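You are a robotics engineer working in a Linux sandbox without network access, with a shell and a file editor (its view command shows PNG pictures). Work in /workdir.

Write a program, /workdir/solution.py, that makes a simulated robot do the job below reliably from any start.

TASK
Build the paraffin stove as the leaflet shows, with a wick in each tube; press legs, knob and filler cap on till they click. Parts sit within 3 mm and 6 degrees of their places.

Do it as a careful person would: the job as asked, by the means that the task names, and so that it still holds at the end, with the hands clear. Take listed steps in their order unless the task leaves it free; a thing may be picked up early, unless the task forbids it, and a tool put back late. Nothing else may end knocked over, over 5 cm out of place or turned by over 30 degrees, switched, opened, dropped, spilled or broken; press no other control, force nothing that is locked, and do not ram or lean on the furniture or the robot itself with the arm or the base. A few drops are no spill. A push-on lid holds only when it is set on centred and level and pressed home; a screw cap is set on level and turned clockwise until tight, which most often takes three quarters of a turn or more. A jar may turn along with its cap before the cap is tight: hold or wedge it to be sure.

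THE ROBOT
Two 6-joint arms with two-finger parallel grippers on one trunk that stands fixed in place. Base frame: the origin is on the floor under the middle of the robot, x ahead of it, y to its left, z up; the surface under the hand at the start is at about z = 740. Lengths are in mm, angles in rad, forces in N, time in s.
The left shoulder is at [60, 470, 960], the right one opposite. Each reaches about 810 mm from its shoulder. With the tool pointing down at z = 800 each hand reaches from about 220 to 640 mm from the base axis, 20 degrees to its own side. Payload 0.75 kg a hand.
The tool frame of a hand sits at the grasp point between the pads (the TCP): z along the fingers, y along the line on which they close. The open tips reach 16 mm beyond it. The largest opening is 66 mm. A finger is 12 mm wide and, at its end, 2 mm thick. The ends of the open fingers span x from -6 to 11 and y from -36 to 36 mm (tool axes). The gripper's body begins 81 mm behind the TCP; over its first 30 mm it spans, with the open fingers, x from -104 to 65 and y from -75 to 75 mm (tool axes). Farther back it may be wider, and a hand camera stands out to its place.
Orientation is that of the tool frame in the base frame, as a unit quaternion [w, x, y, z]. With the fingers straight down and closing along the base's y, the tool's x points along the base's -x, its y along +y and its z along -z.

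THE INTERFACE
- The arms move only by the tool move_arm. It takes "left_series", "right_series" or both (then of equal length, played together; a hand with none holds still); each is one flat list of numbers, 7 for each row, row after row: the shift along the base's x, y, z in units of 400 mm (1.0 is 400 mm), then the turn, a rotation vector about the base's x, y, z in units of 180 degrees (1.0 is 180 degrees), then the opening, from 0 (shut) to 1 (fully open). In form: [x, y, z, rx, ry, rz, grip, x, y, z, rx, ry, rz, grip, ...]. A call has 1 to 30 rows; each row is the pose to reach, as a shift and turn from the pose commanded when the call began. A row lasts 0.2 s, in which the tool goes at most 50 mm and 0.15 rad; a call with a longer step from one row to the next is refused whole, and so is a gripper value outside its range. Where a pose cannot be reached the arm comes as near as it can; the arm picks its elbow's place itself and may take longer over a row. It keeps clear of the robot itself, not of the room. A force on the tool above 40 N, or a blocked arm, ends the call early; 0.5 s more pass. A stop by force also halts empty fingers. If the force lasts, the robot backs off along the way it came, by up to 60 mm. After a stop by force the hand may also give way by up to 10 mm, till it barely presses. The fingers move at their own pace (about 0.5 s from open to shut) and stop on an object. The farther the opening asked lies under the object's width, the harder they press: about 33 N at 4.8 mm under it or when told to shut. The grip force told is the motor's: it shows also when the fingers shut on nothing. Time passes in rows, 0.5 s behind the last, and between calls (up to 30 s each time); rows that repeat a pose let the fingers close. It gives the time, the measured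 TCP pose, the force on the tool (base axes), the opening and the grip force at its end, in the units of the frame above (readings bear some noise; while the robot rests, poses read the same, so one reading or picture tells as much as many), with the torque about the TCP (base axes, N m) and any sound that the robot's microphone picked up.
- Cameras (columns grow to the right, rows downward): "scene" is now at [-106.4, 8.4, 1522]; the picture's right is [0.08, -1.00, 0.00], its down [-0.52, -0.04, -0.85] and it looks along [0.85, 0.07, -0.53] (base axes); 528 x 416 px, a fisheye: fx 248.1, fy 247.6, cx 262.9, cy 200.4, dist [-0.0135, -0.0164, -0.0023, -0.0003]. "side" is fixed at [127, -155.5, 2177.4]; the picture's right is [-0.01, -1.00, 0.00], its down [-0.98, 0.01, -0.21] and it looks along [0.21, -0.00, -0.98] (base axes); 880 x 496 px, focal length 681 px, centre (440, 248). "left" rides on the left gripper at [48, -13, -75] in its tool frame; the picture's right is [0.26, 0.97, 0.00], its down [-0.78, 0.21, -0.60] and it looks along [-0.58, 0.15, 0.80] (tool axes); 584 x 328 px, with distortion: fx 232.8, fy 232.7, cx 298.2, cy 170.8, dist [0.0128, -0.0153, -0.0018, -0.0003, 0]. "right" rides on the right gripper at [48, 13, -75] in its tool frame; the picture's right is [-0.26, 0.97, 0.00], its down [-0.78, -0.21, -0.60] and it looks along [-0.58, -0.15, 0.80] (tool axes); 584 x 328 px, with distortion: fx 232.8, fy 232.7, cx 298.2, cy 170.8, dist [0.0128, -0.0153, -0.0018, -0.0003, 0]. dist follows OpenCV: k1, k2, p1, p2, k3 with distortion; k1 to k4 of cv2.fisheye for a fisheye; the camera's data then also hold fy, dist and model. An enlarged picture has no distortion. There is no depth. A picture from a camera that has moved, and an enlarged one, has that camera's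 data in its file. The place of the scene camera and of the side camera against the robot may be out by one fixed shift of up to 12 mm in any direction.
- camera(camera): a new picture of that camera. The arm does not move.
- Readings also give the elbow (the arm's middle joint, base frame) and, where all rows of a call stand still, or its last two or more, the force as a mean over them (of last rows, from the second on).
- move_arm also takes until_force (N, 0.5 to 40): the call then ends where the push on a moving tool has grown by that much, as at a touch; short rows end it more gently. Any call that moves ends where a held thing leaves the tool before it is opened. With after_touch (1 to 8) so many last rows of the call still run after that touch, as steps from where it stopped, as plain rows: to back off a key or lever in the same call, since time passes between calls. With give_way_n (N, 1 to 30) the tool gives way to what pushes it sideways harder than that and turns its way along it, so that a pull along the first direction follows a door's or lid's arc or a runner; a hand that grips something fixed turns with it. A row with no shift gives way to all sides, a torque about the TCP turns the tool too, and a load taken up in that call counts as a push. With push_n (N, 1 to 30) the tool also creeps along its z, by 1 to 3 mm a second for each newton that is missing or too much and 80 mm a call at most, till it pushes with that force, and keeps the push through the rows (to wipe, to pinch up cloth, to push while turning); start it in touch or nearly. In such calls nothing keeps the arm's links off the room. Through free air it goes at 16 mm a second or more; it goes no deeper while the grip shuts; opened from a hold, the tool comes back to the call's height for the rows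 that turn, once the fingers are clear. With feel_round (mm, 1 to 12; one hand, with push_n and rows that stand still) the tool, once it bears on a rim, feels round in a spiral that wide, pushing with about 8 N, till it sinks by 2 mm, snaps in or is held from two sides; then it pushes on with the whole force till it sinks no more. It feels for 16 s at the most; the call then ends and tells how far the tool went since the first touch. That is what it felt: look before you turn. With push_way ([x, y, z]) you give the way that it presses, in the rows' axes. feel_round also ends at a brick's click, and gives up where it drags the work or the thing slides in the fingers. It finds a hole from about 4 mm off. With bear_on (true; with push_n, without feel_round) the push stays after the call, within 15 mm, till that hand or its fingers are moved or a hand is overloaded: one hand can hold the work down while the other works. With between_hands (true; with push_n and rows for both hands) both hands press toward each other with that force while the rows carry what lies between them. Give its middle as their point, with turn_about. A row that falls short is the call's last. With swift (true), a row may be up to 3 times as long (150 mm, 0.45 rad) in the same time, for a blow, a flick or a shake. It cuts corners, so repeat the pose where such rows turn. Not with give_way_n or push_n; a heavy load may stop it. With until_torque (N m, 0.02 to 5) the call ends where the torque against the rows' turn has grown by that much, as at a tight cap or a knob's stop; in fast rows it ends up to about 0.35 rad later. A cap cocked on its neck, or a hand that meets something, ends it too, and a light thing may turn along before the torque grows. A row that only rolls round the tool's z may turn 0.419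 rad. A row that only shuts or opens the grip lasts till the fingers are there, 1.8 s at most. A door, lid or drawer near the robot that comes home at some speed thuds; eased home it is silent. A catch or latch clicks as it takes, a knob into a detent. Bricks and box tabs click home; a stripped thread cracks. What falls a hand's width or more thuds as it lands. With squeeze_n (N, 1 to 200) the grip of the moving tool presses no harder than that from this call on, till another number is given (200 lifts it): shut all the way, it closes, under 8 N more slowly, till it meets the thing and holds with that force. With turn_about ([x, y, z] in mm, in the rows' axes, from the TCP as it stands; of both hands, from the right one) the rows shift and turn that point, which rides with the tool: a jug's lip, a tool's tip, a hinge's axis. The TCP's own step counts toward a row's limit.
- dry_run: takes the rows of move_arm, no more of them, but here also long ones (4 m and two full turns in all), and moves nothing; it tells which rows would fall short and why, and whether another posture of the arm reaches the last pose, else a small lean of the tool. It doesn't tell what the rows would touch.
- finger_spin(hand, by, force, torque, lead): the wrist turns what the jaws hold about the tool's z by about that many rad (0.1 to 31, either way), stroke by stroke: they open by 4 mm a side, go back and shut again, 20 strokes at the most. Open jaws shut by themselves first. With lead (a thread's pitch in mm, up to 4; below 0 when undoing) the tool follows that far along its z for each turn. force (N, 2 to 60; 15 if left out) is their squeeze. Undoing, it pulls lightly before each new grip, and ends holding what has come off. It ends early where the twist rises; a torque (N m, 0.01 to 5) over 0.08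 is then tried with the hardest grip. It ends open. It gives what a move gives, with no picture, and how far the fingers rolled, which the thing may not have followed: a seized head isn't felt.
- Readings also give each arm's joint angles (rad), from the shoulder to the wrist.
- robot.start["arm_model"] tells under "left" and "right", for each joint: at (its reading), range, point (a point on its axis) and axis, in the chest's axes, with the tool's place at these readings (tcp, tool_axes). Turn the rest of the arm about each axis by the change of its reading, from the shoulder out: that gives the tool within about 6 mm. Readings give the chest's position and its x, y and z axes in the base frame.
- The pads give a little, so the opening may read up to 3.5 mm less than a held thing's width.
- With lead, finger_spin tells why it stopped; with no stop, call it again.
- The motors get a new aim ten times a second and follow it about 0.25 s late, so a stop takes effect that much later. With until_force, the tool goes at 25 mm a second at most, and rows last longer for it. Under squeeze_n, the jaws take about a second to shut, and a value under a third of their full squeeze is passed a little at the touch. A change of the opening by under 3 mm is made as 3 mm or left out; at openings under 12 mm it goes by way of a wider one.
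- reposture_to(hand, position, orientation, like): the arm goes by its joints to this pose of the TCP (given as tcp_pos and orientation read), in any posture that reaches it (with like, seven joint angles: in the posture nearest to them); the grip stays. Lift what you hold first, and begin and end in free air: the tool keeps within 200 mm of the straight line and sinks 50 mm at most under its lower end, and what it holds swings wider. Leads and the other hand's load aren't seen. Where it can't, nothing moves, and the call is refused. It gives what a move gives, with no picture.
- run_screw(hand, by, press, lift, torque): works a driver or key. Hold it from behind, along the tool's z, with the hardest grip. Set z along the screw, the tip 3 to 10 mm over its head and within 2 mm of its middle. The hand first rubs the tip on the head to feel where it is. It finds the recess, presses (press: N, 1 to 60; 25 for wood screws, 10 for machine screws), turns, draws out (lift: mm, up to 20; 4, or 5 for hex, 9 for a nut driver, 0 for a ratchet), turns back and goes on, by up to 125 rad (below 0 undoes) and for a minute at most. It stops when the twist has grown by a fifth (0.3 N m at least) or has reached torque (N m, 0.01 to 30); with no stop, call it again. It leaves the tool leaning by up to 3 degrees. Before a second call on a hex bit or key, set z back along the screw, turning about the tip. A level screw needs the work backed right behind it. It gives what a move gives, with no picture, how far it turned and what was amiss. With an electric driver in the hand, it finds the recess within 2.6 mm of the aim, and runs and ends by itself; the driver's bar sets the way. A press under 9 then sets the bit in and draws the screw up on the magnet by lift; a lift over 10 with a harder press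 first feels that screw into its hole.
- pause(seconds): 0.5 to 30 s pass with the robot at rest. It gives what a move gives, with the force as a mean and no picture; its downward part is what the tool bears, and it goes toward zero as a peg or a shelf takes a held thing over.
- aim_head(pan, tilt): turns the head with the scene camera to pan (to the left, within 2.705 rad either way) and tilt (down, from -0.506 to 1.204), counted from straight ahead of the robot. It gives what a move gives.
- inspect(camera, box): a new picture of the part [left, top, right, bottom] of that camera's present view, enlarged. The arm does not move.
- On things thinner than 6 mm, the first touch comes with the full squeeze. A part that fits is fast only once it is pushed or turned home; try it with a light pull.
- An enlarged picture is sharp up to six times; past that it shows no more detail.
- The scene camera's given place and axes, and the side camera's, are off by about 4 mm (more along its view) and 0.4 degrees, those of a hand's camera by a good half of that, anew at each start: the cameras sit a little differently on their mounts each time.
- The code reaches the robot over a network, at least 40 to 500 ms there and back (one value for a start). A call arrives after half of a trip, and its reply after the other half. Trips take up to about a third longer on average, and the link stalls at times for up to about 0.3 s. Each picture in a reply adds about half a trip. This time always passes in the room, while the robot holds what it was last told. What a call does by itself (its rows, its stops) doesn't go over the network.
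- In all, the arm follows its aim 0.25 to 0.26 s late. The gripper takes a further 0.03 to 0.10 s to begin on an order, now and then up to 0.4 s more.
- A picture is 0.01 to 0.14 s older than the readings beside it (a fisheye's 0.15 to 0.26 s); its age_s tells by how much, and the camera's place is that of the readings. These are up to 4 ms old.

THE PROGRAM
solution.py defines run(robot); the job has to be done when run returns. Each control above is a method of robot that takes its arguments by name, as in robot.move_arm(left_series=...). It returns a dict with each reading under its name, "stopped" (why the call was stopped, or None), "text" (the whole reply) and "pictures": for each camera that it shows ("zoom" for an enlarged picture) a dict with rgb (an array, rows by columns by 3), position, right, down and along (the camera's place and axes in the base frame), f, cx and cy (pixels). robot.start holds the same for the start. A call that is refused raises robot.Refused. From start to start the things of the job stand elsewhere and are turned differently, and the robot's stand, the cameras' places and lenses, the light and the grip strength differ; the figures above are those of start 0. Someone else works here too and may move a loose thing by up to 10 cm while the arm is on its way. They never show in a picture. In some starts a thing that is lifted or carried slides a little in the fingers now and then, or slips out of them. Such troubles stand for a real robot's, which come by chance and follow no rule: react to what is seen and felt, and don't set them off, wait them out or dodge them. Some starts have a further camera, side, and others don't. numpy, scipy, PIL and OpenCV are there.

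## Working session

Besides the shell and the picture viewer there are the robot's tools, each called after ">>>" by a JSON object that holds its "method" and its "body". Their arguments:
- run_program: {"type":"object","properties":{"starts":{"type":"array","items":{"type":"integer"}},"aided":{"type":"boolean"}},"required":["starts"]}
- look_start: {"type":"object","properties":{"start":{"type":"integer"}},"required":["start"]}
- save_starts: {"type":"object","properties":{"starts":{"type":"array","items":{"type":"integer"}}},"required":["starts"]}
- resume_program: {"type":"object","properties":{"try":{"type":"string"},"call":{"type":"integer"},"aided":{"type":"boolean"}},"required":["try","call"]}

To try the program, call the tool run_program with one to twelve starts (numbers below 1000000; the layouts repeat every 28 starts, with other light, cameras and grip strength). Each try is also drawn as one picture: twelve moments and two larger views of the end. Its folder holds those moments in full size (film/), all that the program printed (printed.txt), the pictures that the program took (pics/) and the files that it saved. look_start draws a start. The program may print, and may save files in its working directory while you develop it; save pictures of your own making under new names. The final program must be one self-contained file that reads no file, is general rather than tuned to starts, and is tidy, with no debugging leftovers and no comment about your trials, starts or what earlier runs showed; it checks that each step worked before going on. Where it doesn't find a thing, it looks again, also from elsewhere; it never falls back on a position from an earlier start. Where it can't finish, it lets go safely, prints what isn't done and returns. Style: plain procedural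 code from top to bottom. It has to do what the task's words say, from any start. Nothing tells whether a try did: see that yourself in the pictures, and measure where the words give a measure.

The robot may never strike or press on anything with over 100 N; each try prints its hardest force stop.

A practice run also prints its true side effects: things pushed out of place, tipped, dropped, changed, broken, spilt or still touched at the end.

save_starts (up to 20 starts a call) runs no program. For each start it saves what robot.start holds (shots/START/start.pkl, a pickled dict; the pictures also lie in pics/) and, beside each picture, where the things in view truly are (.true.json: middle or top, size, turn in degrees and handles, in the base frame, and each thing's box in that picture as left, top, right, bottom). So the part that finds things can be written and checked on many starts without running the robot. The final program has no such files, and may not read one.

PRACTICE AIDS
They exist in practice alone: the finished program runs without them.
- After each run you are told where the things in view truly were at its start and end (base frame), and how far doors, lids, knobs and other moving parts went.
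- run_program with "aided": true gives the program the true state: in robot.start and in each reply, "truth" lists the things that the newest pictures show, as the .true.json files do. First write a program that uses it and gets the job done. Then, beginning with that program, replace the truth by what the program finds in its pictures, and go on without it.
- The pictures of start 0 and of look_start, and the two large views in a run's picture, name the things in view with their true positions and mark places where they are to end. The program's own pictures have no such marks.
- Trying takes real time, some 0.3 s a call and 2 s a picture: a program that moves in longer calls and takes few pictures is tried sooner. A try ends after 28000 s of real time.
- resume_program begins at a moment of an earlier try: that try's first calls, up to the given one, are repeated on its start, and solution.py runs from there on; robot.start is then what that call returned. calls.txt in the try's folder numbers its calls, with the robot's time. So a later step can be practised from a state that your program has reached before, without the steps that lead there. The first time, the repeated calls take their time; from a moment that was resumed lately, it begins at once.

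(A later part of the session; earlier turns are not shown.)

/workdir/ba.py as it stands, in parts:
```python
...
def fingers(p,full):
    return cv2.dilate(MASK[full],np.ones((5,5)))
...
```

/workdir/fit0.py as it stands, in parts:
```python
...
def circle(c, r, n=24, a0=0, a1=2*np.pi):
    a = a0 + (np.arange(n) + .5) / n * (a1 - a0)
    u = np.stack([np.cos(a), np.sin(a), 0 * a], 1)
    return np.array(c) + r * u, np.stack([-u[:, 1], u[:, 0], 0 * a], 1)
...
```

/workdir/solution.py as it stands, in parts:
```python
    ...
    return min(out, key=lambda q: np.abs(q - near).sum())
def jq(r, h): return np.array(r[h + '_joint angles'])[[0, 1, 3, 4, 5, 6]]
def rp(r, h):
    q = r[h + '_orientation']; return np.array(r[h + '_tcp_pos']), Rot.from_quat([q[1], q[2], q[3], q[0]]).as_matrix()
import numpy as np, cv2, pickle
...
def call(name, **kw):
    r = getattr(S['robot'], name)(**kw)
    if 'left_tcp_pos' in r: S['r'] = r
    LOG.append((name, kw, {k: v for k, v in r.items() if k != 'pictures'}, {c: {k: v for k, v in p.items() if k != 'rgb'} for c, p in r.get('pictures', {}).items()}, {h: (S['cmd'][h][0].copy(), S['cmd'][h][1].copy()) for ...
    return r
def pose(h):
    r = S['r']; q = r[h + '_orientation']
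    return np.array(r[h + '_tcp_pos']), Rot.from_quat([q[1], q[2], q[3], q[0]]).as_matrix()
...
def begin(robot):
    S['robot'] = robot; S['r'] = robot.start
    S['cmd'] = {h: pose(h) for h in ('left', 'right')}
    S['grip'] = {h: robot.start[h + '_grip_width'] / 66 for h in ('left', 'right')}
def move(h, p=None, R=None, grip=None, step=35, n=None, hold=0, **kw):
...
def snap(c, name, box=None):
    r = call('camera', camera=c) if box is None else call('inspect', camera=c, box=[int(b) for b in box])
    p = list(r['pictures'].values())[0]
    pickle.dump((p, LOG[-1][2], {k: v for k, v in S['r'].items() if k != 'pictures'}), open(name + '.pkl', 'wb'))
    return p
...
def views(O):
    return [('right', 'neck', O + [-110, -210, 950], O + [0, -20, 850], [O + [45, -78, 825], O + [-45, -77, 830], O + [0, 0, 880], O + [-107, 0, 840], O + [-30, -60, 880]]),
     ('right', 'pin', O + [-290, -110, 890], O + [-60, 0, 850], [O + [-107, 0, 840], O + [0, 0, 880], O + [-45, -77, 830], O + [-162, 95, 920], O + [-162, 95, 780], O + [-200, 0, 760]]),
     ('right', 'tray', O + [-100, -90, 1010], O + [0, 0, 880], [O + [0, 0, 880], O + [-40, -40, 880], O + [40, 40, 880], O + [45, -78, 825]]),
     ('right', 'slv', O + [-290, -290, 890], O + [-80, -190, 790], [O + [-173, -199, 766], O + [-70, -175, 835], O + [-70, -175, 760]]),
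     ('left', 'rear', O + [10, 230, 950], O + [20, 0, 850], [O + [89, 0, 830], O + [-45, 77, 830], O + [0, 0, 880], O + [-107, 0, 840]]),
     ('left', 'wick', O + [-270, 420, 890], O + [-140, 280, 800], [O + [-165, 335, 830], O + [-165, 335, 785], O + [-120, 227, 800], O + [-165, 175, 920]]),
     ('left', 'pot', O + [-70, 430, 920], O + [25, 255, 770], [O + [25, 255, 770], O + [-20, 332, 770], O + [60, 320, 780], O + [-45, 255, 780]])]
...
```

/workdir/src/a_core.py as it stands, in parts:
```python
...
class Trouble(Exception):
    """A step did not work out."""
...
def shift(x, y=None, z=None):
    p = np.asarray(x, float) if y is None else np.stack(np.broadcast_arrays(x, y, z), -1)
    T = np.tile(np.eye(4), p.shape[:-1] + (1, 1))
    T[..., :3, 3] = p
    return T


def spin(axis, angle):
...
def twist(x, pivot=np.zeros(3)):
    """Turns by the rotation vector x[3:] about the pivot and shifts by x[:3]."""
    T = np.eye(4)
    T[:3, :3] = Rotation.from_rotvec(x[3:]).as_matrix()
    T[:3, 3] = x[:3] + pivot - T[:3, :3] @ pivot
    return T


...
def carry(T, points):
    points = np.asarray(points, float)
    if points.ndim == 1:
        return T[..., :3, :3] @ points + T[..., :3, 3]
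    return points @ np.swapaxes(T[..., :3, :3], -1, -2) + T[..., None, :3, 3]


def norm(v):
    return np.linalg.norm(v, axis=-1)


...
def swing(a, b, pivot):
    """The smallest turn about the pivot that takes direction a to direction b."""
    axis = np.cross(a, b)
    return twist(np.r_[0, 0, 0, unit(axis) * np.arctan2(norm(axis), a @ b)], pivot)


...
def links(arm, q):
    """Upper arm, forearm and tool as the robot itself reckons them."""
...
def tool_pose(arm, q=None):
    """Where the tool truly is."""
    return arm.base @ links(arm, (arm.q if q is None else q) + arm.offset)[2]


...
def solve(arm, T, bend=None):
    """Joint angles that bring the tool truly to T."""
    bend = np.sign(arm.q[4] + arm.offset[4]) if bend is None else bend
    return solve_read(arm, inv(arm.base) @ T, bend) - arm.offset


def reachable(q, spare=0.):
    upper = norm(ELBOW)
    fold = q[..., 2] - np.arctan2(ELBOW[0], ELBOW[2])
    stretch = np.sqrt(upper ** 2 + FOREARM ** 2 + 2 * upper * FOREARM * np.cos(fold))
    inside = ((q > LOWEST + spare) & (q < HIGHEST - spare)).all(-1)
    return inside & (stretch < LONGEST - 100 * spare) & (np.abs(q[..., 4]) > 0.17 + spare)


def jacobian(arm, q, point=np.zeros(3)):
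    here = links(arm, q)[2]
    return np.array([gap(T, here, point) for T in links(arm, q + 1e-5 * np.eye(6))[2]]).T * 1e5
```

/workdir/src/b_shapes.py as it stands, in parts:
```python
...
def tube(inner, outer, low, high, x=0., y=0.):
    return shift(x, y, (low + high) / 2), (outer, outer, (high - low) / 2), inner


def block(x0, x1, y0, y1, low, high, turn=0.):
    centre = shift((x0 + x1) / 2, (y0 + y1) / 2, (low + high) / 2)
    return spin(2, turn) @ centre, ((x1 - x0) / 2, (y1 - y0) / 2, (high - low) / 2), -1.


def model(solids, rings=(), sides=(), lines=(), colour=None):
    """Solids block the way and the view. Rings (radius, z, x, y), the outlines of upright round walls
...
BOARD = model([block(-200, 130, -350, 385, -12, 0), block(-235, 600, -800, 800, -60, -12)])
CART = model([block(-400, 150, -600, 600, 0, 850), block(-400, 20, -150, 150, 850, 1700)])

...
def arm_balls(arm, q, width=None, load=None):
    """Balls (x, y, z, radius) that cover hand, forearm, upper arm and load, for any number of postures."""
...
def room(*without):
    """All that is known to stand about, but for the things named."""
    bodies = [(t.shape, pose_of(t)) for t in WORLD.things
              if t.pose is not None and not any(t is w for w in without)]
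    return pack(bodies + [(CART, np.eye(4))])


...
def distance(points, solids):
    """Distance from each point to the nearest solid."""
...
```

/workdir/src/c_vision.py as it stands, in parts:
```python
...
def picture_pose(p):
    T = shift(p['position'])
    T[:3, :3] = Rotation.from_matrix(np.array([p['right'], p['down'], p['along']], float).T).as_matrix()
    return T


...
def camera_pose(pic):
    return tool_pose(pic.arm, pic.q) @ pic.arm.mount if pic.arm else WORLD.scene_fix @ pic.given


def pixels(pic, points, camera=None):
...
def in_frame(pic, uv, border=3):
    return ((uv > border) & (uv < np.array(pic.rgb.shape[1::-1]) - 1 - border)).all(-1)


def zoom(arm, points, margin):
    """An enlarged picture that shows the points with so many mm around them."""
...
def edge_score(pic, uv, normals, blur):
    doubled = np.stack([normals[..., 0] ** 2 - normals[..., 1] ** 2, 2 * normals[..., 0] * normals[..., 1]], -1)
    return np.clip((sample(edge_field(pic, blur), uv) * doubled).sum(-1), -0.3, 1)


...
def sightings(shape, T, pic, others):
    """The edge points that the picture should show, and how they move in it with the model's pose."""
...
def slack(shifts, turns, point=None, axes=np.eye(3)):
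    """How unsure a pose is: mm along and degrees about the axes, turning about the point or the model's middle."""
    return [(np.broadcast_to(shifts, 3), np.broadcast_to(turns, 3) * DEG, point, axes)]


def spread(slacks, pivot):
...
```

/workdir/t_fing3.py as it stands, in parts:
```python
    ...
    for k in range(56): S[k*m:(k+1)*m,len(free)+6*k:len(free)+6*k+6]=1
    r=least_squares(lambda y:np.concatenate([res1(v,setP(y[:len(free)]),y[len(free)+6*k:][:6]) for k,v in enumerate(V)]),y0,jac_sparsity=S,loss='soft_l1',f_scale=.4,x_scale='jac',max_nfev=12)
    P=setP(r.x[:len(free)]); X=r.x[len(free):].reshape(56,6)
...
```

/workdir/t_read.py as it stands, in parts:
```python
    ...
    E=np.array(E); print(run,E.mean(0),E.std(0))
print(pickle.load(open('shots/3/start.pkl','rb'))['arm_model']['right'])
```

```bash
cd /workdir/src; cat > d_motion.py <<'E'
# ---------------------------------------------------------------- moving

def settle_reading(arm, q, T, turn_noise, joint_noise=20.):
    """Joint angles that agree best with the angles q and the tool pose T (noise in mrad)."""
    weight = np.array([10.] * 3 + [1000 / turn_noise] * 3)
    A = np.vstack([jacobian(arm, q) * weight[:, None], np.eye(6) * 1000 / joint_noise])
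    best = q
    for _ in range(2):
        miss = np.r_[gap(T, links(arm, best)[2]) * weight, (q - best) * 1000 / joint_noise]
        best = best + np.linalg.lstsq(A, miss, rcond=None)[0]
    return best


def read_pose(reply, side):
    T = shift(reply[side + '_tcp_pos'])
    T[:3, :3] = Rotation.from_quat(np.roll(reply[side + '_orientation'], -1)).as_matrix()
    return T


def take(reply):
    """Notes what a reply tells about the arms."""
    for arm in WORLD.arms:
        q = np.array(reply[arm.side + '_joint angles'])[JOINTS] * arm.signs
        arm.q = settle_reading(arm, q, read_pose(reply, arm.side), 1.1, 0.6)
        arm.width = float(reply[arm.side + '_grip_width'])
    WORLD.sounds += [f'{key} {reply[key]}' for key in reply if 'sound' in key or 'click' in key]
    return reply


def make_arm(side, start):
    hand = 1 if side == 'left' else -1
    told = start['arm_model'][side]
    tool = shift(start[side + '_tcp_pos'])
    tool[:3, :3] = Rotation.from_matrix(np.transpose(told['tool_axes'])).as_matrix()
    mount = inv(tool) @ picture_pose(start['pictures'][side])
    arm = Record(side=side, signs=np.array([-hand, 1, 1, -hand, 1, -hand]), base=np.eye(4), offset=np.zeros(6),
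                 shoulder=np.array(told['point'][1]) + np.round(start['chest position']), given_mount=mount,
                 mount=mount, width=66., grip=1., load=None, calibrated=False,
                 rest=np.array([-0.1 * hand, -0.5, 1.9, 0, 1.2, 0]))
    arm.q = np.array(told['at'])[JOINTS] * arm.signs
    arm.aim = arm.q
    arm.drag = np.array([[0, 0, 4, 0], [-1, -17, 4, 15], [-1, -3, 6, 6], [0, 0, 8, 2], [0, -2, 6, 1], [0, 0, 7, 0]], float)
    arm.drag_cover = np.array([np.diag(np.square(s)) for s in
                               ([2, 0, 2, 0], [3, 9, 3, 5], [3, 4, 3, 3], [2, 3, 4, 2], [2, 3, 2, 2], [2, 0, 4, 0])], float)
    return arm


def other(arm):
    return WORLD.arms[arm is WORLD.arms[0]]


def drag_terms(arm, q, way):
    """A joint rests off its aim by a sag and, along the way it came, by friction; both grow with its load."""
    _, fore, tool = links(arm, q + 1e-4 * np.eye(7, 6, -1))
    height = 0.8 * fore[:, 2, 3] + 0.9 * carry(tool, -HAND * UP)[:, 2] + 0.6 * carry(tool, -120 * UP)[:, 2]
    load = (height[0] - height[1:]) * 1e4 / [1, 900, 450, 48, 48, 1]
    return np.stack([np.ones(6), load, way, way * np.abs(load)], 1)


def aim_for(arm, q, way=np.zeros(6)):
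    return q + (drag_terms(arm, q, way) * arm.drag).sum(1) / 1000


def learn_drag(arm, before, goal, way):
    """Corrects sag and friction by where the joints came to rest."""
    terms, miss = drag_terms(arm, goal, way), (goal - arm.q) * 1000
    wander = 0.05 + min(3, 6 * np.abs(goal - before).max())
    for j in np.nonzero(np.abs(way) > 0.99)[0]:
        cover = arm.drag_cover[j] + np.diag([wander, 0, wander, 0])
        gain = cover @ terms[j] / (terms[j] @ cover @ terms[j] + 0.5)
        arm.drag[j] += gain * np.clip(miss[j], -12, 12)
        arm.drag_cover[j] = cover - np.outer(gain, terms[j] @ cover)


def reposture(arm, aim):
    T = links(arm, aim)[2]
    like = np.insert(aim * arm.signs, 2, 0.)
    reply = take(WORLD.robot.reposture_to(hand=arm.side, position=T[:3, 3].tolist(), like=like.tolist(),
                                          orientation=np.roll(Rotation.from_matrix(T[:3, :3]).as_quat(), 1).tolist()))
    arm.aim = None if reply['stopped'] else aim
    return reply


def play(arm, aims, **options):
    """Sends joint aims as rows. After a stop the last commanded pose is unknown and is first set anew."""
    if arm.aim is None:
        reposture(arm, aim_for(arm, arm.q))
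    if arm.aim is None:
        raise Trouble(f'the {arm.side} arm is held fast')
    start = links(arm, arm.aim)[2]
    rows = [np.r_[gap(T, start) / ([400] * 3 + [np.pi] * 3), arm.grip] for T in links(arm, np.array(aims))[2]]
    reply = take(WORLD.robot.move_arm(**{arm.side + '_series': np.ravel(rows).tolist()}, **options))
    arm.aim = None if reply['stopped'] or 'out of reach' in reply['text'] else aims[-1]
    return reply


def straight(A, B, steps):
    way = gap(B, A)
    return np.array([twist(way * (i + 1) / steps, A[:3, 3]) @ A for i in range(steps)])


def glide(arm, goal, pace=18., free=True, extra=0.):
    """Moves the tool straight to the goal, so many mm a row, and makes up for the joints' friction."""
    before, here = arm.q, tool_pose(arm)
    way = gap(goal, here)
    steps = int(np.clip(max(norm(way[:3]) / pace, norm(way[3:]) / 0.07) + 1, 1, 27))
    path = solve(arm, straight(here, goal, steps))
    moves = np.diff(np.vstack([before, path]), axis=0)
    if np.abs(moves).max() > 0.3 or not reachable(path, -0.08).all():
        raise Trouble(f'the {arm.side} arm cannot follow the way')
    ways = np.clip(moves * steps / 0.0007, -1, 1)
    aims = [aim_for(arm, q, w) + extra for q, w in zip(path, ways)]
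    reply = play(arm, aims + [aims[-1], aim_for(arm, path[-1]) + extra])
    if free and not reply['stopped']:
        learn_drag(arm, before, path[-1], ways[-1])
    return reply


def go(arm, goal, within=0.6, point=PAD):
    """Moves straight through free air till the point, given in the tool frame, is where it should be."""
    for _ in range(6):
        miss = gap(goal, tool_pose(arm), point)
        if norm(miss[:3]) < within and norm(miss[3:]) < 0.012 * within:
            break
        if glide(arm, goal)['stopped']:
            break
    return norm(gap(goal, tool_pose(arm), point)[:3])


def set_grip(arm, width):
    """Opens the fingers to so many mm; 0 shuts them hard."""
    arm.grip = float(np.clip(width / 66, 0, 1))
    play(arm, [aim_for(arm, arm.q)] * 5)
    return arm.width


def clearance(arm, q, solids, load=None, width=None, alone=False):
    """The least distance of the arm and its load from the room, its own base and the other arm."""
    centres, radii = arm_balls(arm, q, width, load)
    keep = np.arange(len(radii)) != len(FINGERS) + len(GRIPPER) + 17
    centres, radii = centres[..., keep, :], radii[keep]
    least = (distance(centres, solids) - radii).min(-1)
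    hand = slice(len(FINGERS) + len(GRIPPER) + 2)
    least = np.minimum(least, (norm(centres[..., hand, :2] - arm.shoulder[:2]) - radii[hand]).min(-1) - 70)
    least = np.minimum(least, 720 - np.abs(centres[..., 1]).max(-1))
    return least if alone else np.minimum(least, apart(arm, centres, radii) - 20)


def apart(arm, centres, radii):
    theirs, their_radii = arm_balls(other(arm), other(arm).q)
    squares = (centres ** 2).sum(-1)[..., None] + (theirs ** 2).sum(-1) - 2 * centres @ theirs.T
    return (np.sqrt(np.maximum(squares, 0)) - their_radii - radii[:, None]).min((-1, -2))


def load_of(arm):
    return carry(arm.load.hold, arm.load.shape.beads) if arm.load else None


def route(arm, goal):
    """Postures that lead to the goal well clear of everything: straight there, or with the arm raised."""
    solids, load = room(arm.load), load_of(arm)
    wanted = 35 if arm.calibrated else 70
    ends = np.array([arm.q, goal])
    spare = clearance(arm, ends, solids, load) - 3
    lever = np.array([600, 650, 450, 150, 250, 100])

    def clear(a, b):
        path = np.linspace(a, b, int(norm((b - a) * lever) / 25) + 3)
        need = np.minimum(wanted, (spare + 0.15 * norm((path[:, None] - ends) * lever)).min(1))
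        return (clearance(arm, path, solids, load) > need).all()

    if clear(*ends):
        return [goal]
    for attempt in range(150):
        lift = RNG.uniform(0.05, min(0.2 + 0.05 * attempt, 0.9), (2, 1)) * [0, -1, 0, 0, 0, 0]
        a, b = np.clip(ends + lift + RNG.normal(0, min(0.01 * attempt, 0.45), (2, 6)), LOWEST, HIGHEST)
        if clear(ends[0], a) and clear(b, goal) and clear(a, b):
            return [a, b, goal]
    return None


def travel(arm, goal):
    """Takes the arm to a posture by its joints; the other arm makes way if need be."""
    corners = route(arm, goal)
    if corners is None and not other(arm).load and norm(other(arm).q - other(arm).rest) > 0.3:
        park(other(arm), insist=False)
        corners = route(arm, goal)
    if corners is None:
        raise Trouble(f'the {arm.side} arm finds no clear way')
    for corner in corners:
        hops = int(np.abs((corner - arm.q) * [1, 1, 1, .6, .8, .4]).max() / 0.9) + 1
        for q in np.linspace(arm.q, corner, hops + 1)[1:]:
            hop(arm, q)


def hop(arm, q, splits=2):
    try:
        reply = reposture(arm, aim_for(arm, q, 0.8 * np.clip((q - arm.q) / 0.02, -1, 1)))
    except WORLD.robot.Refused:
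        if not splits:
            raise Trouble(f'the {arm.side} arm refuses its way')
        hop(arm, (arm.q + q) / 2, splits - 1)
        return hop(arm, q, splits - 1)
    if np.abs(arm.q - q).max() > 0.12:
        raise Trouble(f"the {arm.side} arm was held up: {reply['stopped']}")


def steady(arm):
    """Takes the strain off the joints, so that they stop creeping."""
    play(arm, [aim_for(arm, arm.q)] * 2)


def park(arm, insist=True):
    if norm(arm.q - arm.rest) > 0.15 and (insist or route(arm, arm.rest)):
        travel(arm, arm.rest)


def heading(azimuth, tilt, roll=0.):
    """Axes whose z leans from straight down towards the azimuth."""
    return spin(2, azimuth) @ spin(1, np.pi - np.asarray(tilt)) @ spin(2, roll)


def lookouts(arm, target, reach, tilts, azimuths=(-np.pi, np.pi), count=1500, spare=35):
    """Free postures in which the hand's camera looks at the target from the given distances and directions."""
    turn = heading(RNG.uniform(*azimuths, count), RNG.uniform(*tilts, count), RNG.uniform(-np.pi, np.pi, count))
    cameras = shift(target) @ turn @ shift(0, 0, -RNG.uniform(*reach, count)) @ spin(0, -0.25)
    q = np.vstack([solve(arm, cameras @ inv(arm.mount), bend) for bend in (1, -1)])
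    q = q[reachable(q, 0.05) & (np.abs(q[:, 3]) < 2.0)][:400]
    return q[clearance(arm, q, room(arm.load), load_of(arm)) > spare] if len(q) else q


E
cat > e_calib.py <<'E'
# ---------------------------------------------------------------- calibration

FINGER_EDGES = [[(9.8, 33, 16), (-0.9, 33, 16)], [(-0.9, 33, 16), (-19.4, 38.2, -35)], [(8.5, 37.6, 15), (19.4, 58.4, -37)]]
OPEN_FINGERS = model([tube(0, 1, 0, 1)], lines=np.vstack([FINGER_EDGES, np.multiply(FINGER_EDGES, [1, -1, 1])]))


def find_mount(arm, pic):
    """How the camera sits on the hand, by the outline of the open fingers."""
    tool = tool_pose(arm, pic.q)
    pic.doubt = 0.
    seen = fit(OPEN_FINGERS, tool, slack([1.7, 1.7, 3], 0.2, camera_pose(pic)[:3, 3], tool[:3, :3]), [pic], None)
    pic.doubt = 0.4
    arm.mount_slack = np.array([0.3] * 3 + [0.15 * DEG] * 3) if seen.score > 0.5 else np.array([2.] * 3 + [0.2 * DEG] * 3)
    arm.mount = arm.mount_guess = inv(seen.pose) @ camera_pose(pic) if seen.score > 0.5 else arm.mount
    return seen


def adjust():
    """Fits the arms' bases, joint zeros and camera mounts, and the tank's place, to all views of the tank."""
    arm_slack = np.r_[[5.] * 3, [0.5 * DEG] * 3, np.array([1, 1, 1, 2.5, 2.5, 2.5]) * DEG]
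    first = WORLD.tank_guess

    def misses(x):
        for arm, y in zip(WORLD.arms, x[4:].reshape(2, 18)):
            y = y * np.r_[arm_slack, arm.mount_slack]
            arm.base, arm.offset = twist(y[:6], arm.shoulder), y[6:12]
            arm.mount = arm.mount_guess @ twist(y[12:])
        WORLD.tank.pose = twist(np.r_[x[:3] * 15, 0, 0, x[3] * 5 * DEG], first[:3, 3]) @ first
        out = [v.weight @ gap(tool_pose(v.arm, v.q) @ v.arm.mount @ v.tank, WORLD.tank.pose, TANK.middle)
               for v in WORLD.views]
        return np.concatenate([r / (1 + (r @ r) / 60) ** 0.25 for r in out] + [x])

    WORLD.errors = least_squares(misses, WORLD.errors, max_nfev=12, diff_step=1e-5, method='lm' if False else 'trf').x
    return norm(misses(WORLD.errors)[:6 * len(WORLD.views)].reshape(-1, 6))


def note_view(pic, seen):
    camera, pivot = camera_pose(pic), carry(seen.pose, TANK.middle)
    floor = spread(slack(0.15, 0.08) + slack(0.1, 0.04, camera[:3, 3]), pivot)
    weight = inv(np.linalg.cholesky(seen.cover + floor @ floor.T))
    WORLD.views.append(Record(arm=pic.arm, q=pic.q, tank=inv(camera) @ seen.pose, weight=weight))


def calibrate(arm):
    """Looks at the tank from many postures and learns where the hand truly is."""
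    tank = WORLD.tank
    lever = np.array([2, 2, 2, 1, 1.5, 0.6])
    taken = []
    for attempt in range(16):
        target = carry(tank.pose, [0, 0, 105])
        options = lookouts(arm, target, (190, 300), (15 * DEG, 62 * DEG), spare=75 if len(taken) < 3 else 45)
        if not len(options):
            continue
        novelty = np.min([norm((options - q) * lever) for q in taken], 0) if taken else 0
        travel(arm, options[np.argmax(novelty - 0.35 * norm((options - arm.q) * lever))])
        steady(arm)
        pic = snap(arm) if len(taken) < 3 else zoom(arm, target, 100)
        doubt = 1 / (1 + len(taken))
        wrist = carry(tool_pose(arm), -HAND * UP)
        pic.doubt = 0.
        seen = fit(TANK, tank.pose, slack(2 + 7 * doubt, 1 + doubt) + slack(0, 2.3 * doubt, wrist), [pic], room(tank))
        if seen.score > 0.42 and seen.count > 120:
            taken.append(arm.q)
            note_view(pic, seen)
            misfit = adjust()
        if len(taken) == 9:
            break
    if len(taken) < 6 or np.median(misfit[-len(taken):]) > 5:
        raise Trouble(f'the {arm.side} arm could not be calibrated')
    arm.calibrated = True


E
cat > f_find.py <<'E'
# ---------------------------------------------------------------- finding things

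def add_thing(name, shape, pose=None):
    WORLD.things.append(Record(name=name, shape=shape, pose=pose, arm=None, hold=None, done=False))
    return WORLD.things[-1]


def sweep(shape, stance, pic, area, others, most):
    """Likely places of the model in the area (x0, x1, y0, y1), standing as in the given pose."""
    eye = camera_pose(pic)[:3, 3]
    cell = 0.1 * (eye[2] - stance[2, 3])
    found = []
    for x in np.arange(area[0] + cell / 2, area[1] + cell / 2, cell):
        for y in np.arange(area[2] + cell / 2, area[3] + cell / 2, cell):
            T = shift(x, y, 0) @ stance
            if not in_frame(pic, pixels(pic, carry(T, shape.middle)), -20):
                continue
            s = sightings(shape, T, pic, others)
            if len(s.uv) < 10:
                continue
            blur, stride = (3 if shape.radius * s.scale > 20 else 1.5), len(s.uv) // 90 + 1
            steps = np.arange(-cell / 2, cell / 2, blur / s.scale)
            moves = np.dstack(np.meshgrid(steps, steps)).reshape(-1, 2)
            uv = s.uv[::stride] + np.tensordot(moves, s.J[::stride, :, :2], (-1, -1))
            merit = edge_score(pic, uv, s.normals[::stride], blur).mean(-1) * len(s.uv) / (len(s.uv) + 15)
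            found += [(merit[i], shift(*moves[i], 0) @ T) for i in np.argsort(-merit)[:40]]
    return distinct(found, max(8, 0.3 * shape.radius), most)


def distinct(found, spacing, most):
    best = []
    for merit, T in sorted(found, key=lambda f: -f[0]):
        if len(best) < most and all(norm(T[:2, 3] - B[:2, 3]) > spacing for _, B in best):
            best.append((merit, T))
    return best


def find_tank():
    """The tank and its board, by the scene camera."""
    table = 752.
    pic = zoom(None, [[330, -330, table], [330, 330, table], [680, -330, table], [680, 330, table]], 10)
    best = []
    for _, T in sweep(TANK, shift(0, 0, table), pic, (380, 680, -320, 320), room(), 3):
        close = zoom(None, carry(T, TANK.middle), 140)
        for turn in np.arange(-30, 31, 15) * DEG:
            best.append(fit(TANK, T @ spin(2, turn), slack(6, [0.3, 0.3, 5]), [close], room()))
        seen = max(best, key=lambda s: s.score)
        if seen.score > 0.45:
            return seen
    raise Trouble('the tank was not found')


def begin(robot):
    WORLD.robot = robot
    WORLD.arms = [make_arm(side, robot.start) for side in ('left', 'right')]
    for arm in WORLD.arms:
        arm.whole = develop(robot.start['pictures'][arm.side], arm)
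        find_mount(arm, arm.whole)
    for arm in WORLD.arms:
        hop(arm, np.r_[arm.q[0], arm.rest[1:3], arm.q[3:]])
        hop(arm, arm.rest)
    take(robot.aim_head(pan=0., tilt=0.9))
    WORLD.scene = snap(None)
    seen = find_tank()
    level = swing(seen.pose[:3, 2], UP, carry(seen.pose, TANK.middle)) @ seen.pose
    WORLD.tank = add_thing('tank', TANK, level)
    WORLD.board = add_thing('board', BOARD, level)
    WORLD.tank_guess, WORLD.errors = level, np.zeros(40)
    return seen


E
cat > dbg.py <<'E'
import pickle as _pk, time as _time, sys as _sys, traceback as _tb, os as _os
np.set_printoptions(precision=2, suppress=True, linewidth=200)
DBG = Record(n=0, log=[], calls=0, t0=_time.time(), fits=[], truth={})
def say(*a):
    print(f'[{DBG.calls}]', *[round(float(v), 2) if isinstance(v, (float, np.floating)) else v for v in a])
def overlay(pic, items, s=1):
    im = (255 * (pic.rgb[:, :, ::-1] / 255.) ** 0.7).astype(np.uint8)
    im = cv2.resize(im, None, fx=s, fy=s, interpolation=cv2.INTER_CUBIC)
    for uv, col in items:
        for u in uv:
            if np.abs(u).max() < 5000: cv2.circle(im, tuple(np.round(((u + .5) * s - .5) * 16).astype(int)), 9, col, -1, cv2.LINE_AA, 4)
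    return im[::-1, ::-1].copy() if pic.arm else im
def shape_name(shape): return [k for k, v in globals().items() if v is shape][0]
class Spy:
    def __init__(self, robot): self.r = robot; self.start = robot.start; self.Refused = robot.Refused
    def __getattr__(self, name):
        def f(**kw):
            r = getattr(self.r, name)(**kw); DBG.calls += 1
            for t in r.get('truth') or []: DBG.truth[(t['name'], round(t['centre'][0] / 20), round(t['centre'][1] / 20))] = t
            DBG.log.append((name, kw, {k: v for k, v in r.items() if k not in ('pictures', 'truth')})); DBG.last = r
            if r.get('stopped'): say('STOPPED', name, r['stopped'])
            return r
        return f
def slim(o):
    d = {k: v for k, v in vars(o).items() if k not in ('fields', 'arm', 'stance', 'rgb')}
    d['arm'] = o.arm.side if o.arm else None; d['stance'] = [(q, w) for _, q, w in o.stance]; d['camera'] = camera_pose(o)
    return d
_develop = develop
def develop(p, arm):
    pic = _develop(p, arm); pic.id = DBG.calls
    return pic
def keep(pic, name):
    _pk.dump(dict(slim(pic), rgb=pic.rgb), open(name + '.pic', 'wb'))
def save_state(name):
    robot = WORLD.robot; WORLD.robot = None
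    for p in [WORLD.scene] + [a.whole for a in WORLD.arms]: p.fields = {}
    shapes = [t.shape for t in WORLD.things]
    for t in WORLD.things: t.shape = shape_name(t.shape) if any(v is t.shape for v in globals().values()) else t.shape
    _pk.dump(WORLD, open(f'{name}.state', 'wb')); WORLD.robot = robot
    for t, s in zip(WORLD.things, shapes): t.shape = s
    say('state', name)
def load_state(path, robot=None):
    vars(WORLD).update(vars(_pk.load(open(path, 'rb')))); WORLD.robot = robot
    for t in WORLD.things:
        if isinstance(t.shape, str): t.shape = globals()[t.shape]
def load_pic(path):
    d = _pk.load(open(path, 'rb')); d['arm'] = {a.side: a for a in WORLD.arms}.get(d['arm']); d['fields'] = {}
    d['stance'] = [(a, q, w) for a, (q, w) in zip(WORLD.arms, d['stance'])]
    return Record(**d)
_fit = fit
def fit(shape, guess, slacks, pics, others):
    r = _fit(shape, guess, slacks, pics, others)
    if DBG.__dict__.get('quiet'): return r
    nm = shape_name(shape); DBG.n += 1
    d = gap(r.pose, guess, shape.middle)
    say(f'  fit{DBG.n}', nm, [p.id for p in pics], f'sc {r.score:.2f} n {r.count}', d[:3], d[3:] / DEG)
    if WORLD.robot:
        for p in pics:
            if not _os.path.exists(f'p{p.id}.pic'): keep(p, f'p{p.id}')
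        DBG.fits.append(dict(n=DBG.n, shape=nm, guess=guess, slacks=slacks, pics=[p.id for p in pics], others=others, pose=r.pose, score=r.score,
                             uv=[s.uv + s.A @ r.x if r.count else s.uv for s in r.seen]))
    return r
def guarded(job, robot):
    try: job(Spy(robot))
    except Exception: print(_tb.format_exc()[-1500:])
    _pk.dump((DBG.log, DBG.fits, DBG.truth), open('log.pkl', 'wb'))
    say('real time', _time.time() - DBG.t0)
E
cd /workdir; cat > build.sh <<'E'
#!/bin/bash
cd /workdir; cat src/[a-z]_*.py src/dbg.py > lib.py
[ -n "$1" ] && cat lib.py $1 > solution.py
python3 -c "import ast;ast.parse(open('solution.py').read())"
E
chmod +x build.sh; ./build.sh; cat > t4.py <<'E'
from lib import *
import pickle,time
for s in (0,3,11,20):
    st=pickle.load(open(f'shots/{s}/start.pkl','rb'))
    WORLD.arms=[make_arm(h,st) for h in ('left','right')]; WORLD.things=[]
    for a in WORLD.arms:
        a.whole=develop(st['pictures'][a.side],a); t=time.time(); find_mount(a,a.whole); print(a.mount[:3,3]-a.given_mount[:3,3],time.time()-t, tool_pose(a)[:3,3]-st[a.side+'_tcp_pos'],tool_pose(a,a.rest)[:3,3])
    pic=develop(st['pictures']['scene'],None); t=time.time()
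    c=sweep(TANK,shift(0,0,752),pic,(380,680,-320,320),room(),3); print([(round(m,2),T[:3,3]) for m,T in c],time.time()-t)
E
python3 t4.py
```

```text
[0]   fit1 OPEN_FINGERS [0] sc 0.88 n 122 [ 0.36  1.13 -0.64] [-0.09 -0.1   0.04]
[ 0.24 -1.21 -0.72] 0.06350493431091309 [-0.  0. -0.] [ 365.5   439.35 1131.66]
[0]   fit2 OPEN_FINGERS [0] sc 0.78 n 123 [-1.37 -0.61 -0.05] [ 0.02  0.03 -0.03]
[-1.32  0.6  -0.04] 0.056268930435180664 [0. 0. 0.] [ 365.5  -439.35 1131.66]
[] 0.10498881340026855
[0]   fit3 OPEN_FINGERS [0] sc 0.89 n 120 [ 2.14 -0.88 -0.51] [-0.04 -0.14 -0.19]
[ 1.92  0.67 -0.6 ] 0.059169769287109375 [ 0. -0.  0.] [ 365.5   439.35 1131.66]
[0]   fit4 OPEN_FINGERS [0] sc 0.83 n 121 [-1.55  0.35 -1.4 ] [0.12 0.08 0.03]
[-1.44 -0.18 -1.32] 0.05929279327392578 [0. 0. 0.] [ 365.5  -439.35 1131.66]
[] 0.13254261016845703
[0]   fit5 OPEN_FINGERS [0] sc 0.81 n 118 [ 2.46  0.56 -2.67] [ 0.07 -0.03 -0.11]
[ 2.42 -0.55 -2.69] 0.06093001365661621 [0. 0. 0.] [ 365.5   439.35 1131.66]
[0]   fit6 OPEN_FINGERS [0] sc 0.82 n 124 [-0.82 -2.4   1.63] [-0.01 -0.02 -0.05]
[-0.85  2.37  1.57] 0.06449079513549805 [ 0. -0. -0.] [ 365.5  -439.35 1131.66]
[] 0.10422539710998535
[0]   fit7 OPEN_FINGERS [0] sc 0.86 n 128 [-2.06 -1.76  4.4 ] [-0.23 -0.19  0.19]
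[-2.29  1.58  4.3 ] 0.05401253700256348 [ 0. -0.  0.] [ 365.5   439.35 1131.66]
[0]   fit8 OPEN_FINGERS [0] sc 0.76 n 121 [ 0.57  2.4  -0.4 ] [-0.06  0.09  0.09]
[ 0.68 -2.41 -0.31] 0.056313276290893555 [-0. -0. -0.] [ 365.5  -439.35 1131.66]
[] 0.13571786880493164
```

```bash
cd /workdir; python3 - <<'E'
import re
s=open('src/b_shapes.py').read()
s=s.replace("CART = model([block(-400, 150, -600, 600, 0, 850), block(-400, 20, -150, 150, 850, 1700)])","CART = model([block(-400, 150, -600, 600, 0, 840)])")
open('src/b_shapes.py','w').write(s)
s=open('src/d_motion.py').read()
s=s.replace("    least = np.minimum(least, 720 - np.abs(centres[..., 1]).max(-1))\n","    least = np.minimum(least, np.minimum(720 - np.abs(centres[..., 1]).max(-1), centres[..., hand, 0].min(-1) - 60))\n")
open('src/d_motion.py','w').write(s)
s=open('src/e_calib.py').read()
s=s.replace("max_nfev=12, diff_step=1e-5, method='lm' if False else 'trf')","max_nfev=12)")
open('src/e_calib.py','w').write(s)
E
cat > dev/e1.py <<'E'
def job(robot):
    begin(robot)
    say('tank', WORLD.tank.pose[:3, 3])
    for arm in WORLD.arms:
        calibrate(arm); park(arm)
        say(arm.side, 'off', arm.offset / DEG, 'base', gap(arm.base, np.eye(4), arm.shoulder) * [1, 1, 1, 57, 57, 57], 'mount', gap(arm.mount, arm.mount_guess)[:3])
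    say('misfit', adjust(), WORLD.tank.pose[:3, 3])
    save_state('cal')
    DBG.ctl = []
    _learn = learn_drag
    for arm, az in zip(WORLD.arms, (-0.8, 0.8)):
        T = shift(carry(WORLD.tank.pose, [-40, 0, 300])) @ heading(az, 55 * DEG)
        travel(arm, solve(arm, T, 1))
        for k in range(12):
            d = [np.zeros(3), [0, 0, -30], [0, 0, -10], RNG.normal(0, 1.5, 3), RNG.normal(0, 1.5, 3), [0, 0, 40]][k % 6]
            T = shift(d) @ T; errs = []
            for it in range(3):
                q0 = arm.q; glide(arm, T); errs.append(gap(T, tool_pose(arm))[:3]); DBG.ctl.append((arm.side, q0, solve(arm, T), arm.q, arm.drag.copy()))
                if norm(errs[-1]) < 0.5: break
            take(robot.pause(seconds=3)); say(np.round(d, 1), *errs, 'later', gap(T, tool_pose(arm)) * [1, 1, 1, 57, 57, 57])
        say(arm.drag.ravel()); park(arm)
    _pk.dump(DBG.ctl, open('ctl.pkl', 'wb'))
    say(_os.getcwd(), _os.path.exists('/workdir/kin.py'))
def run(robot): guarded(job, robot)
E
./build.sh dev/e1.py; python3 t4.py | grep -v fit
```

```text
[ 0.24 -1.21 -0.72] 0.06832289695739746 [-0.  0. -0.] [ 365.5   439.35 1131.66]
[-1.32  0.6  -0.04] 0.06809830665588379 [0. 0. 0.] [ 365.5  -439.35 1131.66]
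[(np.float64(0.37), array([ 412.13, -112.45,  752.  ])), (np.float64(0.33), array([ 502.13, -166.  ,  752.  ])), (np.float64(0.31), array([ 468.7, -320. ,  752. ]))] 0.16265273094177246
[ 1.92  0.67 -0.6 ] 0.08391523361206055 [ 0. -0.  0.] [ 365.5   439.35 1131.66]
[-1.44 -0.18 -1.32] 0.14032864570617676 [0. 0. 0.] [ 365.5  -439.35 1131.66]
[(np.float64(0.36), array([ 498.85, -115.65,  752.  ])), (np.float64(0.33), array([454.39, -85.78, 752.  ])), (np.float64(0.32), array([ 380.  , -118.55,  752.  ]))] 0.21339797973632812
[ 2.42 -0.55 -2.69] 0.09151148796081543 [0. 0. 0.] [ 365.5   439.35 1131.66]
[-0.85  2.37  1.57] 0.07324528694152832 [ 0. -0. -0.] [ 365.5  -439.35 1131.66]
[(np.float64(0.4), array([401.19,   9.71, 752.  ])), (np.float64(0.37), array([534.26, 142.78, 752.  ])), (np.float64(0.34), array([534.26, 202.67, 752.  ]))] 0.16605615615844727
[-2.29  1.58  4.3 ] 0.07925939559936523 [ 0. -0.  0.] [ 365.5   439.35 1131.66]
[ 0.68 -2.41 -0.31] 0.08516788482666016 [-0. -0. -0.] [ 365.5  -439.35 1131.66]
[(np.float64(0.45), array([569.63,  96.14, 752.  ])), (np.float64(0.45), array([ 422.73, -248.36,  752.  ])), (np.float64(0.44), array([ 412.04, -184.27,  752.  ]))] 0.2478640079498291
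```

>>> {"method": "run_program", "body": {"starts": [11], "aided": true}}

```text
start 11: the program ran to its end; ended at 368 s after 211 calls; force stops 1, the hardest at 40 N; side effects: none; picture: runs/010_start11/film.png
truly, at the start (base frame, mm): stove tank middle [480.0, -20.0, 819.0], turned -90.0 degrees; glass fibre wick middle [318.0, 315.0, 793.0], turned -90.0 degrees; glass fibre wick middle [318.0, 279.0, 793.0], turned -90.0 degrees; glass fibre wick middle [318.0, 243.0, 793.0], turned -90.0 degrees; glass fibre wick middle [318.0, 207.0, 793.0], turned -90.0 degrees; glass fibre wick middle [363.0, 315.0, 793.0], turned -90.0 degrees; glass fibre wick middle [363.0, 279.0, 793.0], turned -90.0 degrees; glass fibre wick middle [363.0, 243.0, 793.0], turned -90.0 degrees; glass fibre wick middle [363.0, 207.0, 793.0], turned -90.0 degrees; inner sleeve middle [413.0, -195.0, 794.0], turned -90.0 degrees; outer sleeve middle [323.0, -374.0, 797.0], turned -140.0 degrees; wind shield middle [582.0, -323.0, 798.0], turned -105.0 degrees; flame spreader middle [310.0, -219.0, 766.0], turned -168.0 degrees; pot stand middle [508.0, 235.0, 775.0], turned -90.0 degrees; stove leg middle [318.0, 155.0, 840.0], turned -90.0 degrees; stove leg middle [318.0, 115.0, 840.0], turned -90.0 degrees
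truly, at the end (base frame, mm): stove tank middle [480.0, -20.0, 819.0], turned -90.0 degrees; glass fibre wick middle [318.0, 315.0, 793.0], turned -90.0 degrees; glass fibre wick middle [318.0, 279.0, 793.0], turned -90.0 degrees; glass fibre wick middle [318.0, 243.0, 793.0], turned -90.0 degrees; glass fibre wick middle [316.0, 206.0, 794.0], turned -90.0 degrees; glass fibre wick middle [363.0, 279.0, 793.0], turned -90.0 degrees; glass fibre wick middle [363.0, 243.0, 793.0], turned -90.0 degrees; glass fibre wick middle [363.0, 207.0, 793.0], turned -90.0 degrees; inner sleeve middle [413.0, -195.0, 794.0], turned -90.0 degrees; outer sleeve middle [323.0, -374.0, 797.0], turned -140.0 degrees; wind shield middle [582.0, -323.0, 798.0], turned -105.0 degrees; flame spreader middle [310.0, -219.0, 766.0], turned -168.0 degrees; pot stand middle [508.0, 235.0, 775.0], turned -90.0 degrees; stove leg middle [318.0, 156.0, 840.0], turned -89.0 degrees; stove leg middle [318.0, 115.0, 840.0], turned -90.0 degrees; stove leg middle [317.0, 75.0, 840.0], turned -92.0 degrees
-0.18]
[144] [  0   0 -30] [-0.8  -0.49 -1.39] [ 1.3  -0.01  1.92] [0.12 0.75 0.1 ] later [ 0.19  0.76 -0.16  0.1   0.21  0.21]
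[148] [  0   0 -10] [0.38 1.   0.  ] [ 0.39 -0.04 -0.45] [-0.84 -0.5  -0.64] later [-0.52  0.15 -1.33  0.19  0.25  0.26]
[152] [-0.1 -0.5 -0. ] [-0.31  0.68 -2.02] [-0.05  0.36 -1.27] [ 1.37 -0.21  2.05] later [ 1.39  0.08  1.46 -0.18  0.05  0.27]
[156] [-1.8 -0.7  1.2] [0.81 0.16 1.05] [ 0.01 -0.74  0.66] [-0.67 -0.47 -0.8 ] later [-0.61 -0.   -1.74  0.19  0.01 -0.16]
[160] [ 0  0 40] [0.02 0.05 0.65] [ 0.28  0.57 -1.54] [1.48 1.22 0.03] later [ 1.31  0.98 -0.73  0.15 -0.06  0.44]
[160] [  0.34   0.     3.63   0.    -2.52 -24.46   5.86  17.41  -2.26  -5.33   4.83   4.58  -2.82   0.72  -8.84   1.86  -1.36  -2.07   5.8   -1.31   5.07   0.   -12.3    0.  ]
[166] [0. 0. 0.] [ 1.1  -1.13  2.9 ] [-1.13  0.4   1.43] [ 0.79 -0.48  1.7 ] later [ 1.01 -0.5   1.69  0.01 -0.41  0.04]
[170] [  0   0 -30] [0.83 1.9  2.98] [-0.4  -0.84  1.46] [-0.35 -0.04  1.91] later [-0.01  0.27  2.13  0.07 -0.17 -0.02]
[174] [  0   0 -10] [ 0.62  0.81 -0.34] [-0.75  0.9   2.03] [ 0.26  0.04 -0.33] later [-0.11 -0.12 -1.04  0.03  0.09 -0.12]
[178] [ 3.1 -2.7  1. ] [-0.04 -0.87 -0.41] [-0.55  0.86  0.36] [-0.21 -0.24 -0.88] later [-0.43 -0.28 -1.3   0.01  0.19 -0.14]
[182] [-1.   0.3 -0.9] [ 1.74 -0.27  1.55] [ 0.07 -0.77 -1.34] [ 0.24 -0.25  0.13] later [-0.08 -0.34 -0.64 -0.09  0.17 -0.05]
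[186] [ 0  0 40] [-0.02  1.47 -0.07] [-0.84 -0.82  0.32] [-1.45 -0.42  0.25] later [-1.28 -0.68 -0.68 -0.07  0.09  0.19]
[190] [0. 0. 0.] [-0.91 -0.65  0.22] [0.67 0.09 0.38] [ 0.42 -0.17 -0.1 ] later [-0.3  -0.23 -0.81 -0.1   0.1  -0.08]
[194] [  0   0 -30] [-0.58 -0.12 -0.18] [-0.56  0.42 -0.  ] [-0.91  0.32 -0.62] later [-0.53  0.07 -0.92  0.    0.21  0.08]
[198] [  0   0 -10] [1.36 0.81 1.14] [ 0.82 -0.02  0.21] [-0.85 -1.06 -3.08] later [-0.64 -0.54 -2.34 -0.43  0.4   0.02]
[202] [-2.8 -3.  -0. ] [ 0.43 -0.27 -0.69] [ 0.4  -0.04  0.49] [-0.64  0.49 -0.08] later [-0.65  0.39 -0.61 -0.16  0.21  0.16]
[206] [-2.4 -2.6 -0.9] [0.56 0.55 0.3 ] [0.45 0.52 0.18] [-0.18 -0.24  0.25] later [-0.36 -0.32 -0.24  0.03 -0.01 -0.03]
[210] [ 0  0 40] [ 0.78  0.08 -2.35] [-0.95  0.45  0.14] [ 0.24 -0.35  0.17] later [ 0.   -0.57 -0.46 -0.21 -0.15  0.04]
[210] [ -0.59   0.     3.99   0.    -1.99 -21.59   2.58  16.93  -3.57  -5.75   4.84   4.95  -2.29   1.65   5.4    2.08  -2.88  -2.81   4.58   0.27   2.65   0.     9.87   0.  ]
[211] /workdir/runs/010_start11 True
[211] real time 286.23
```

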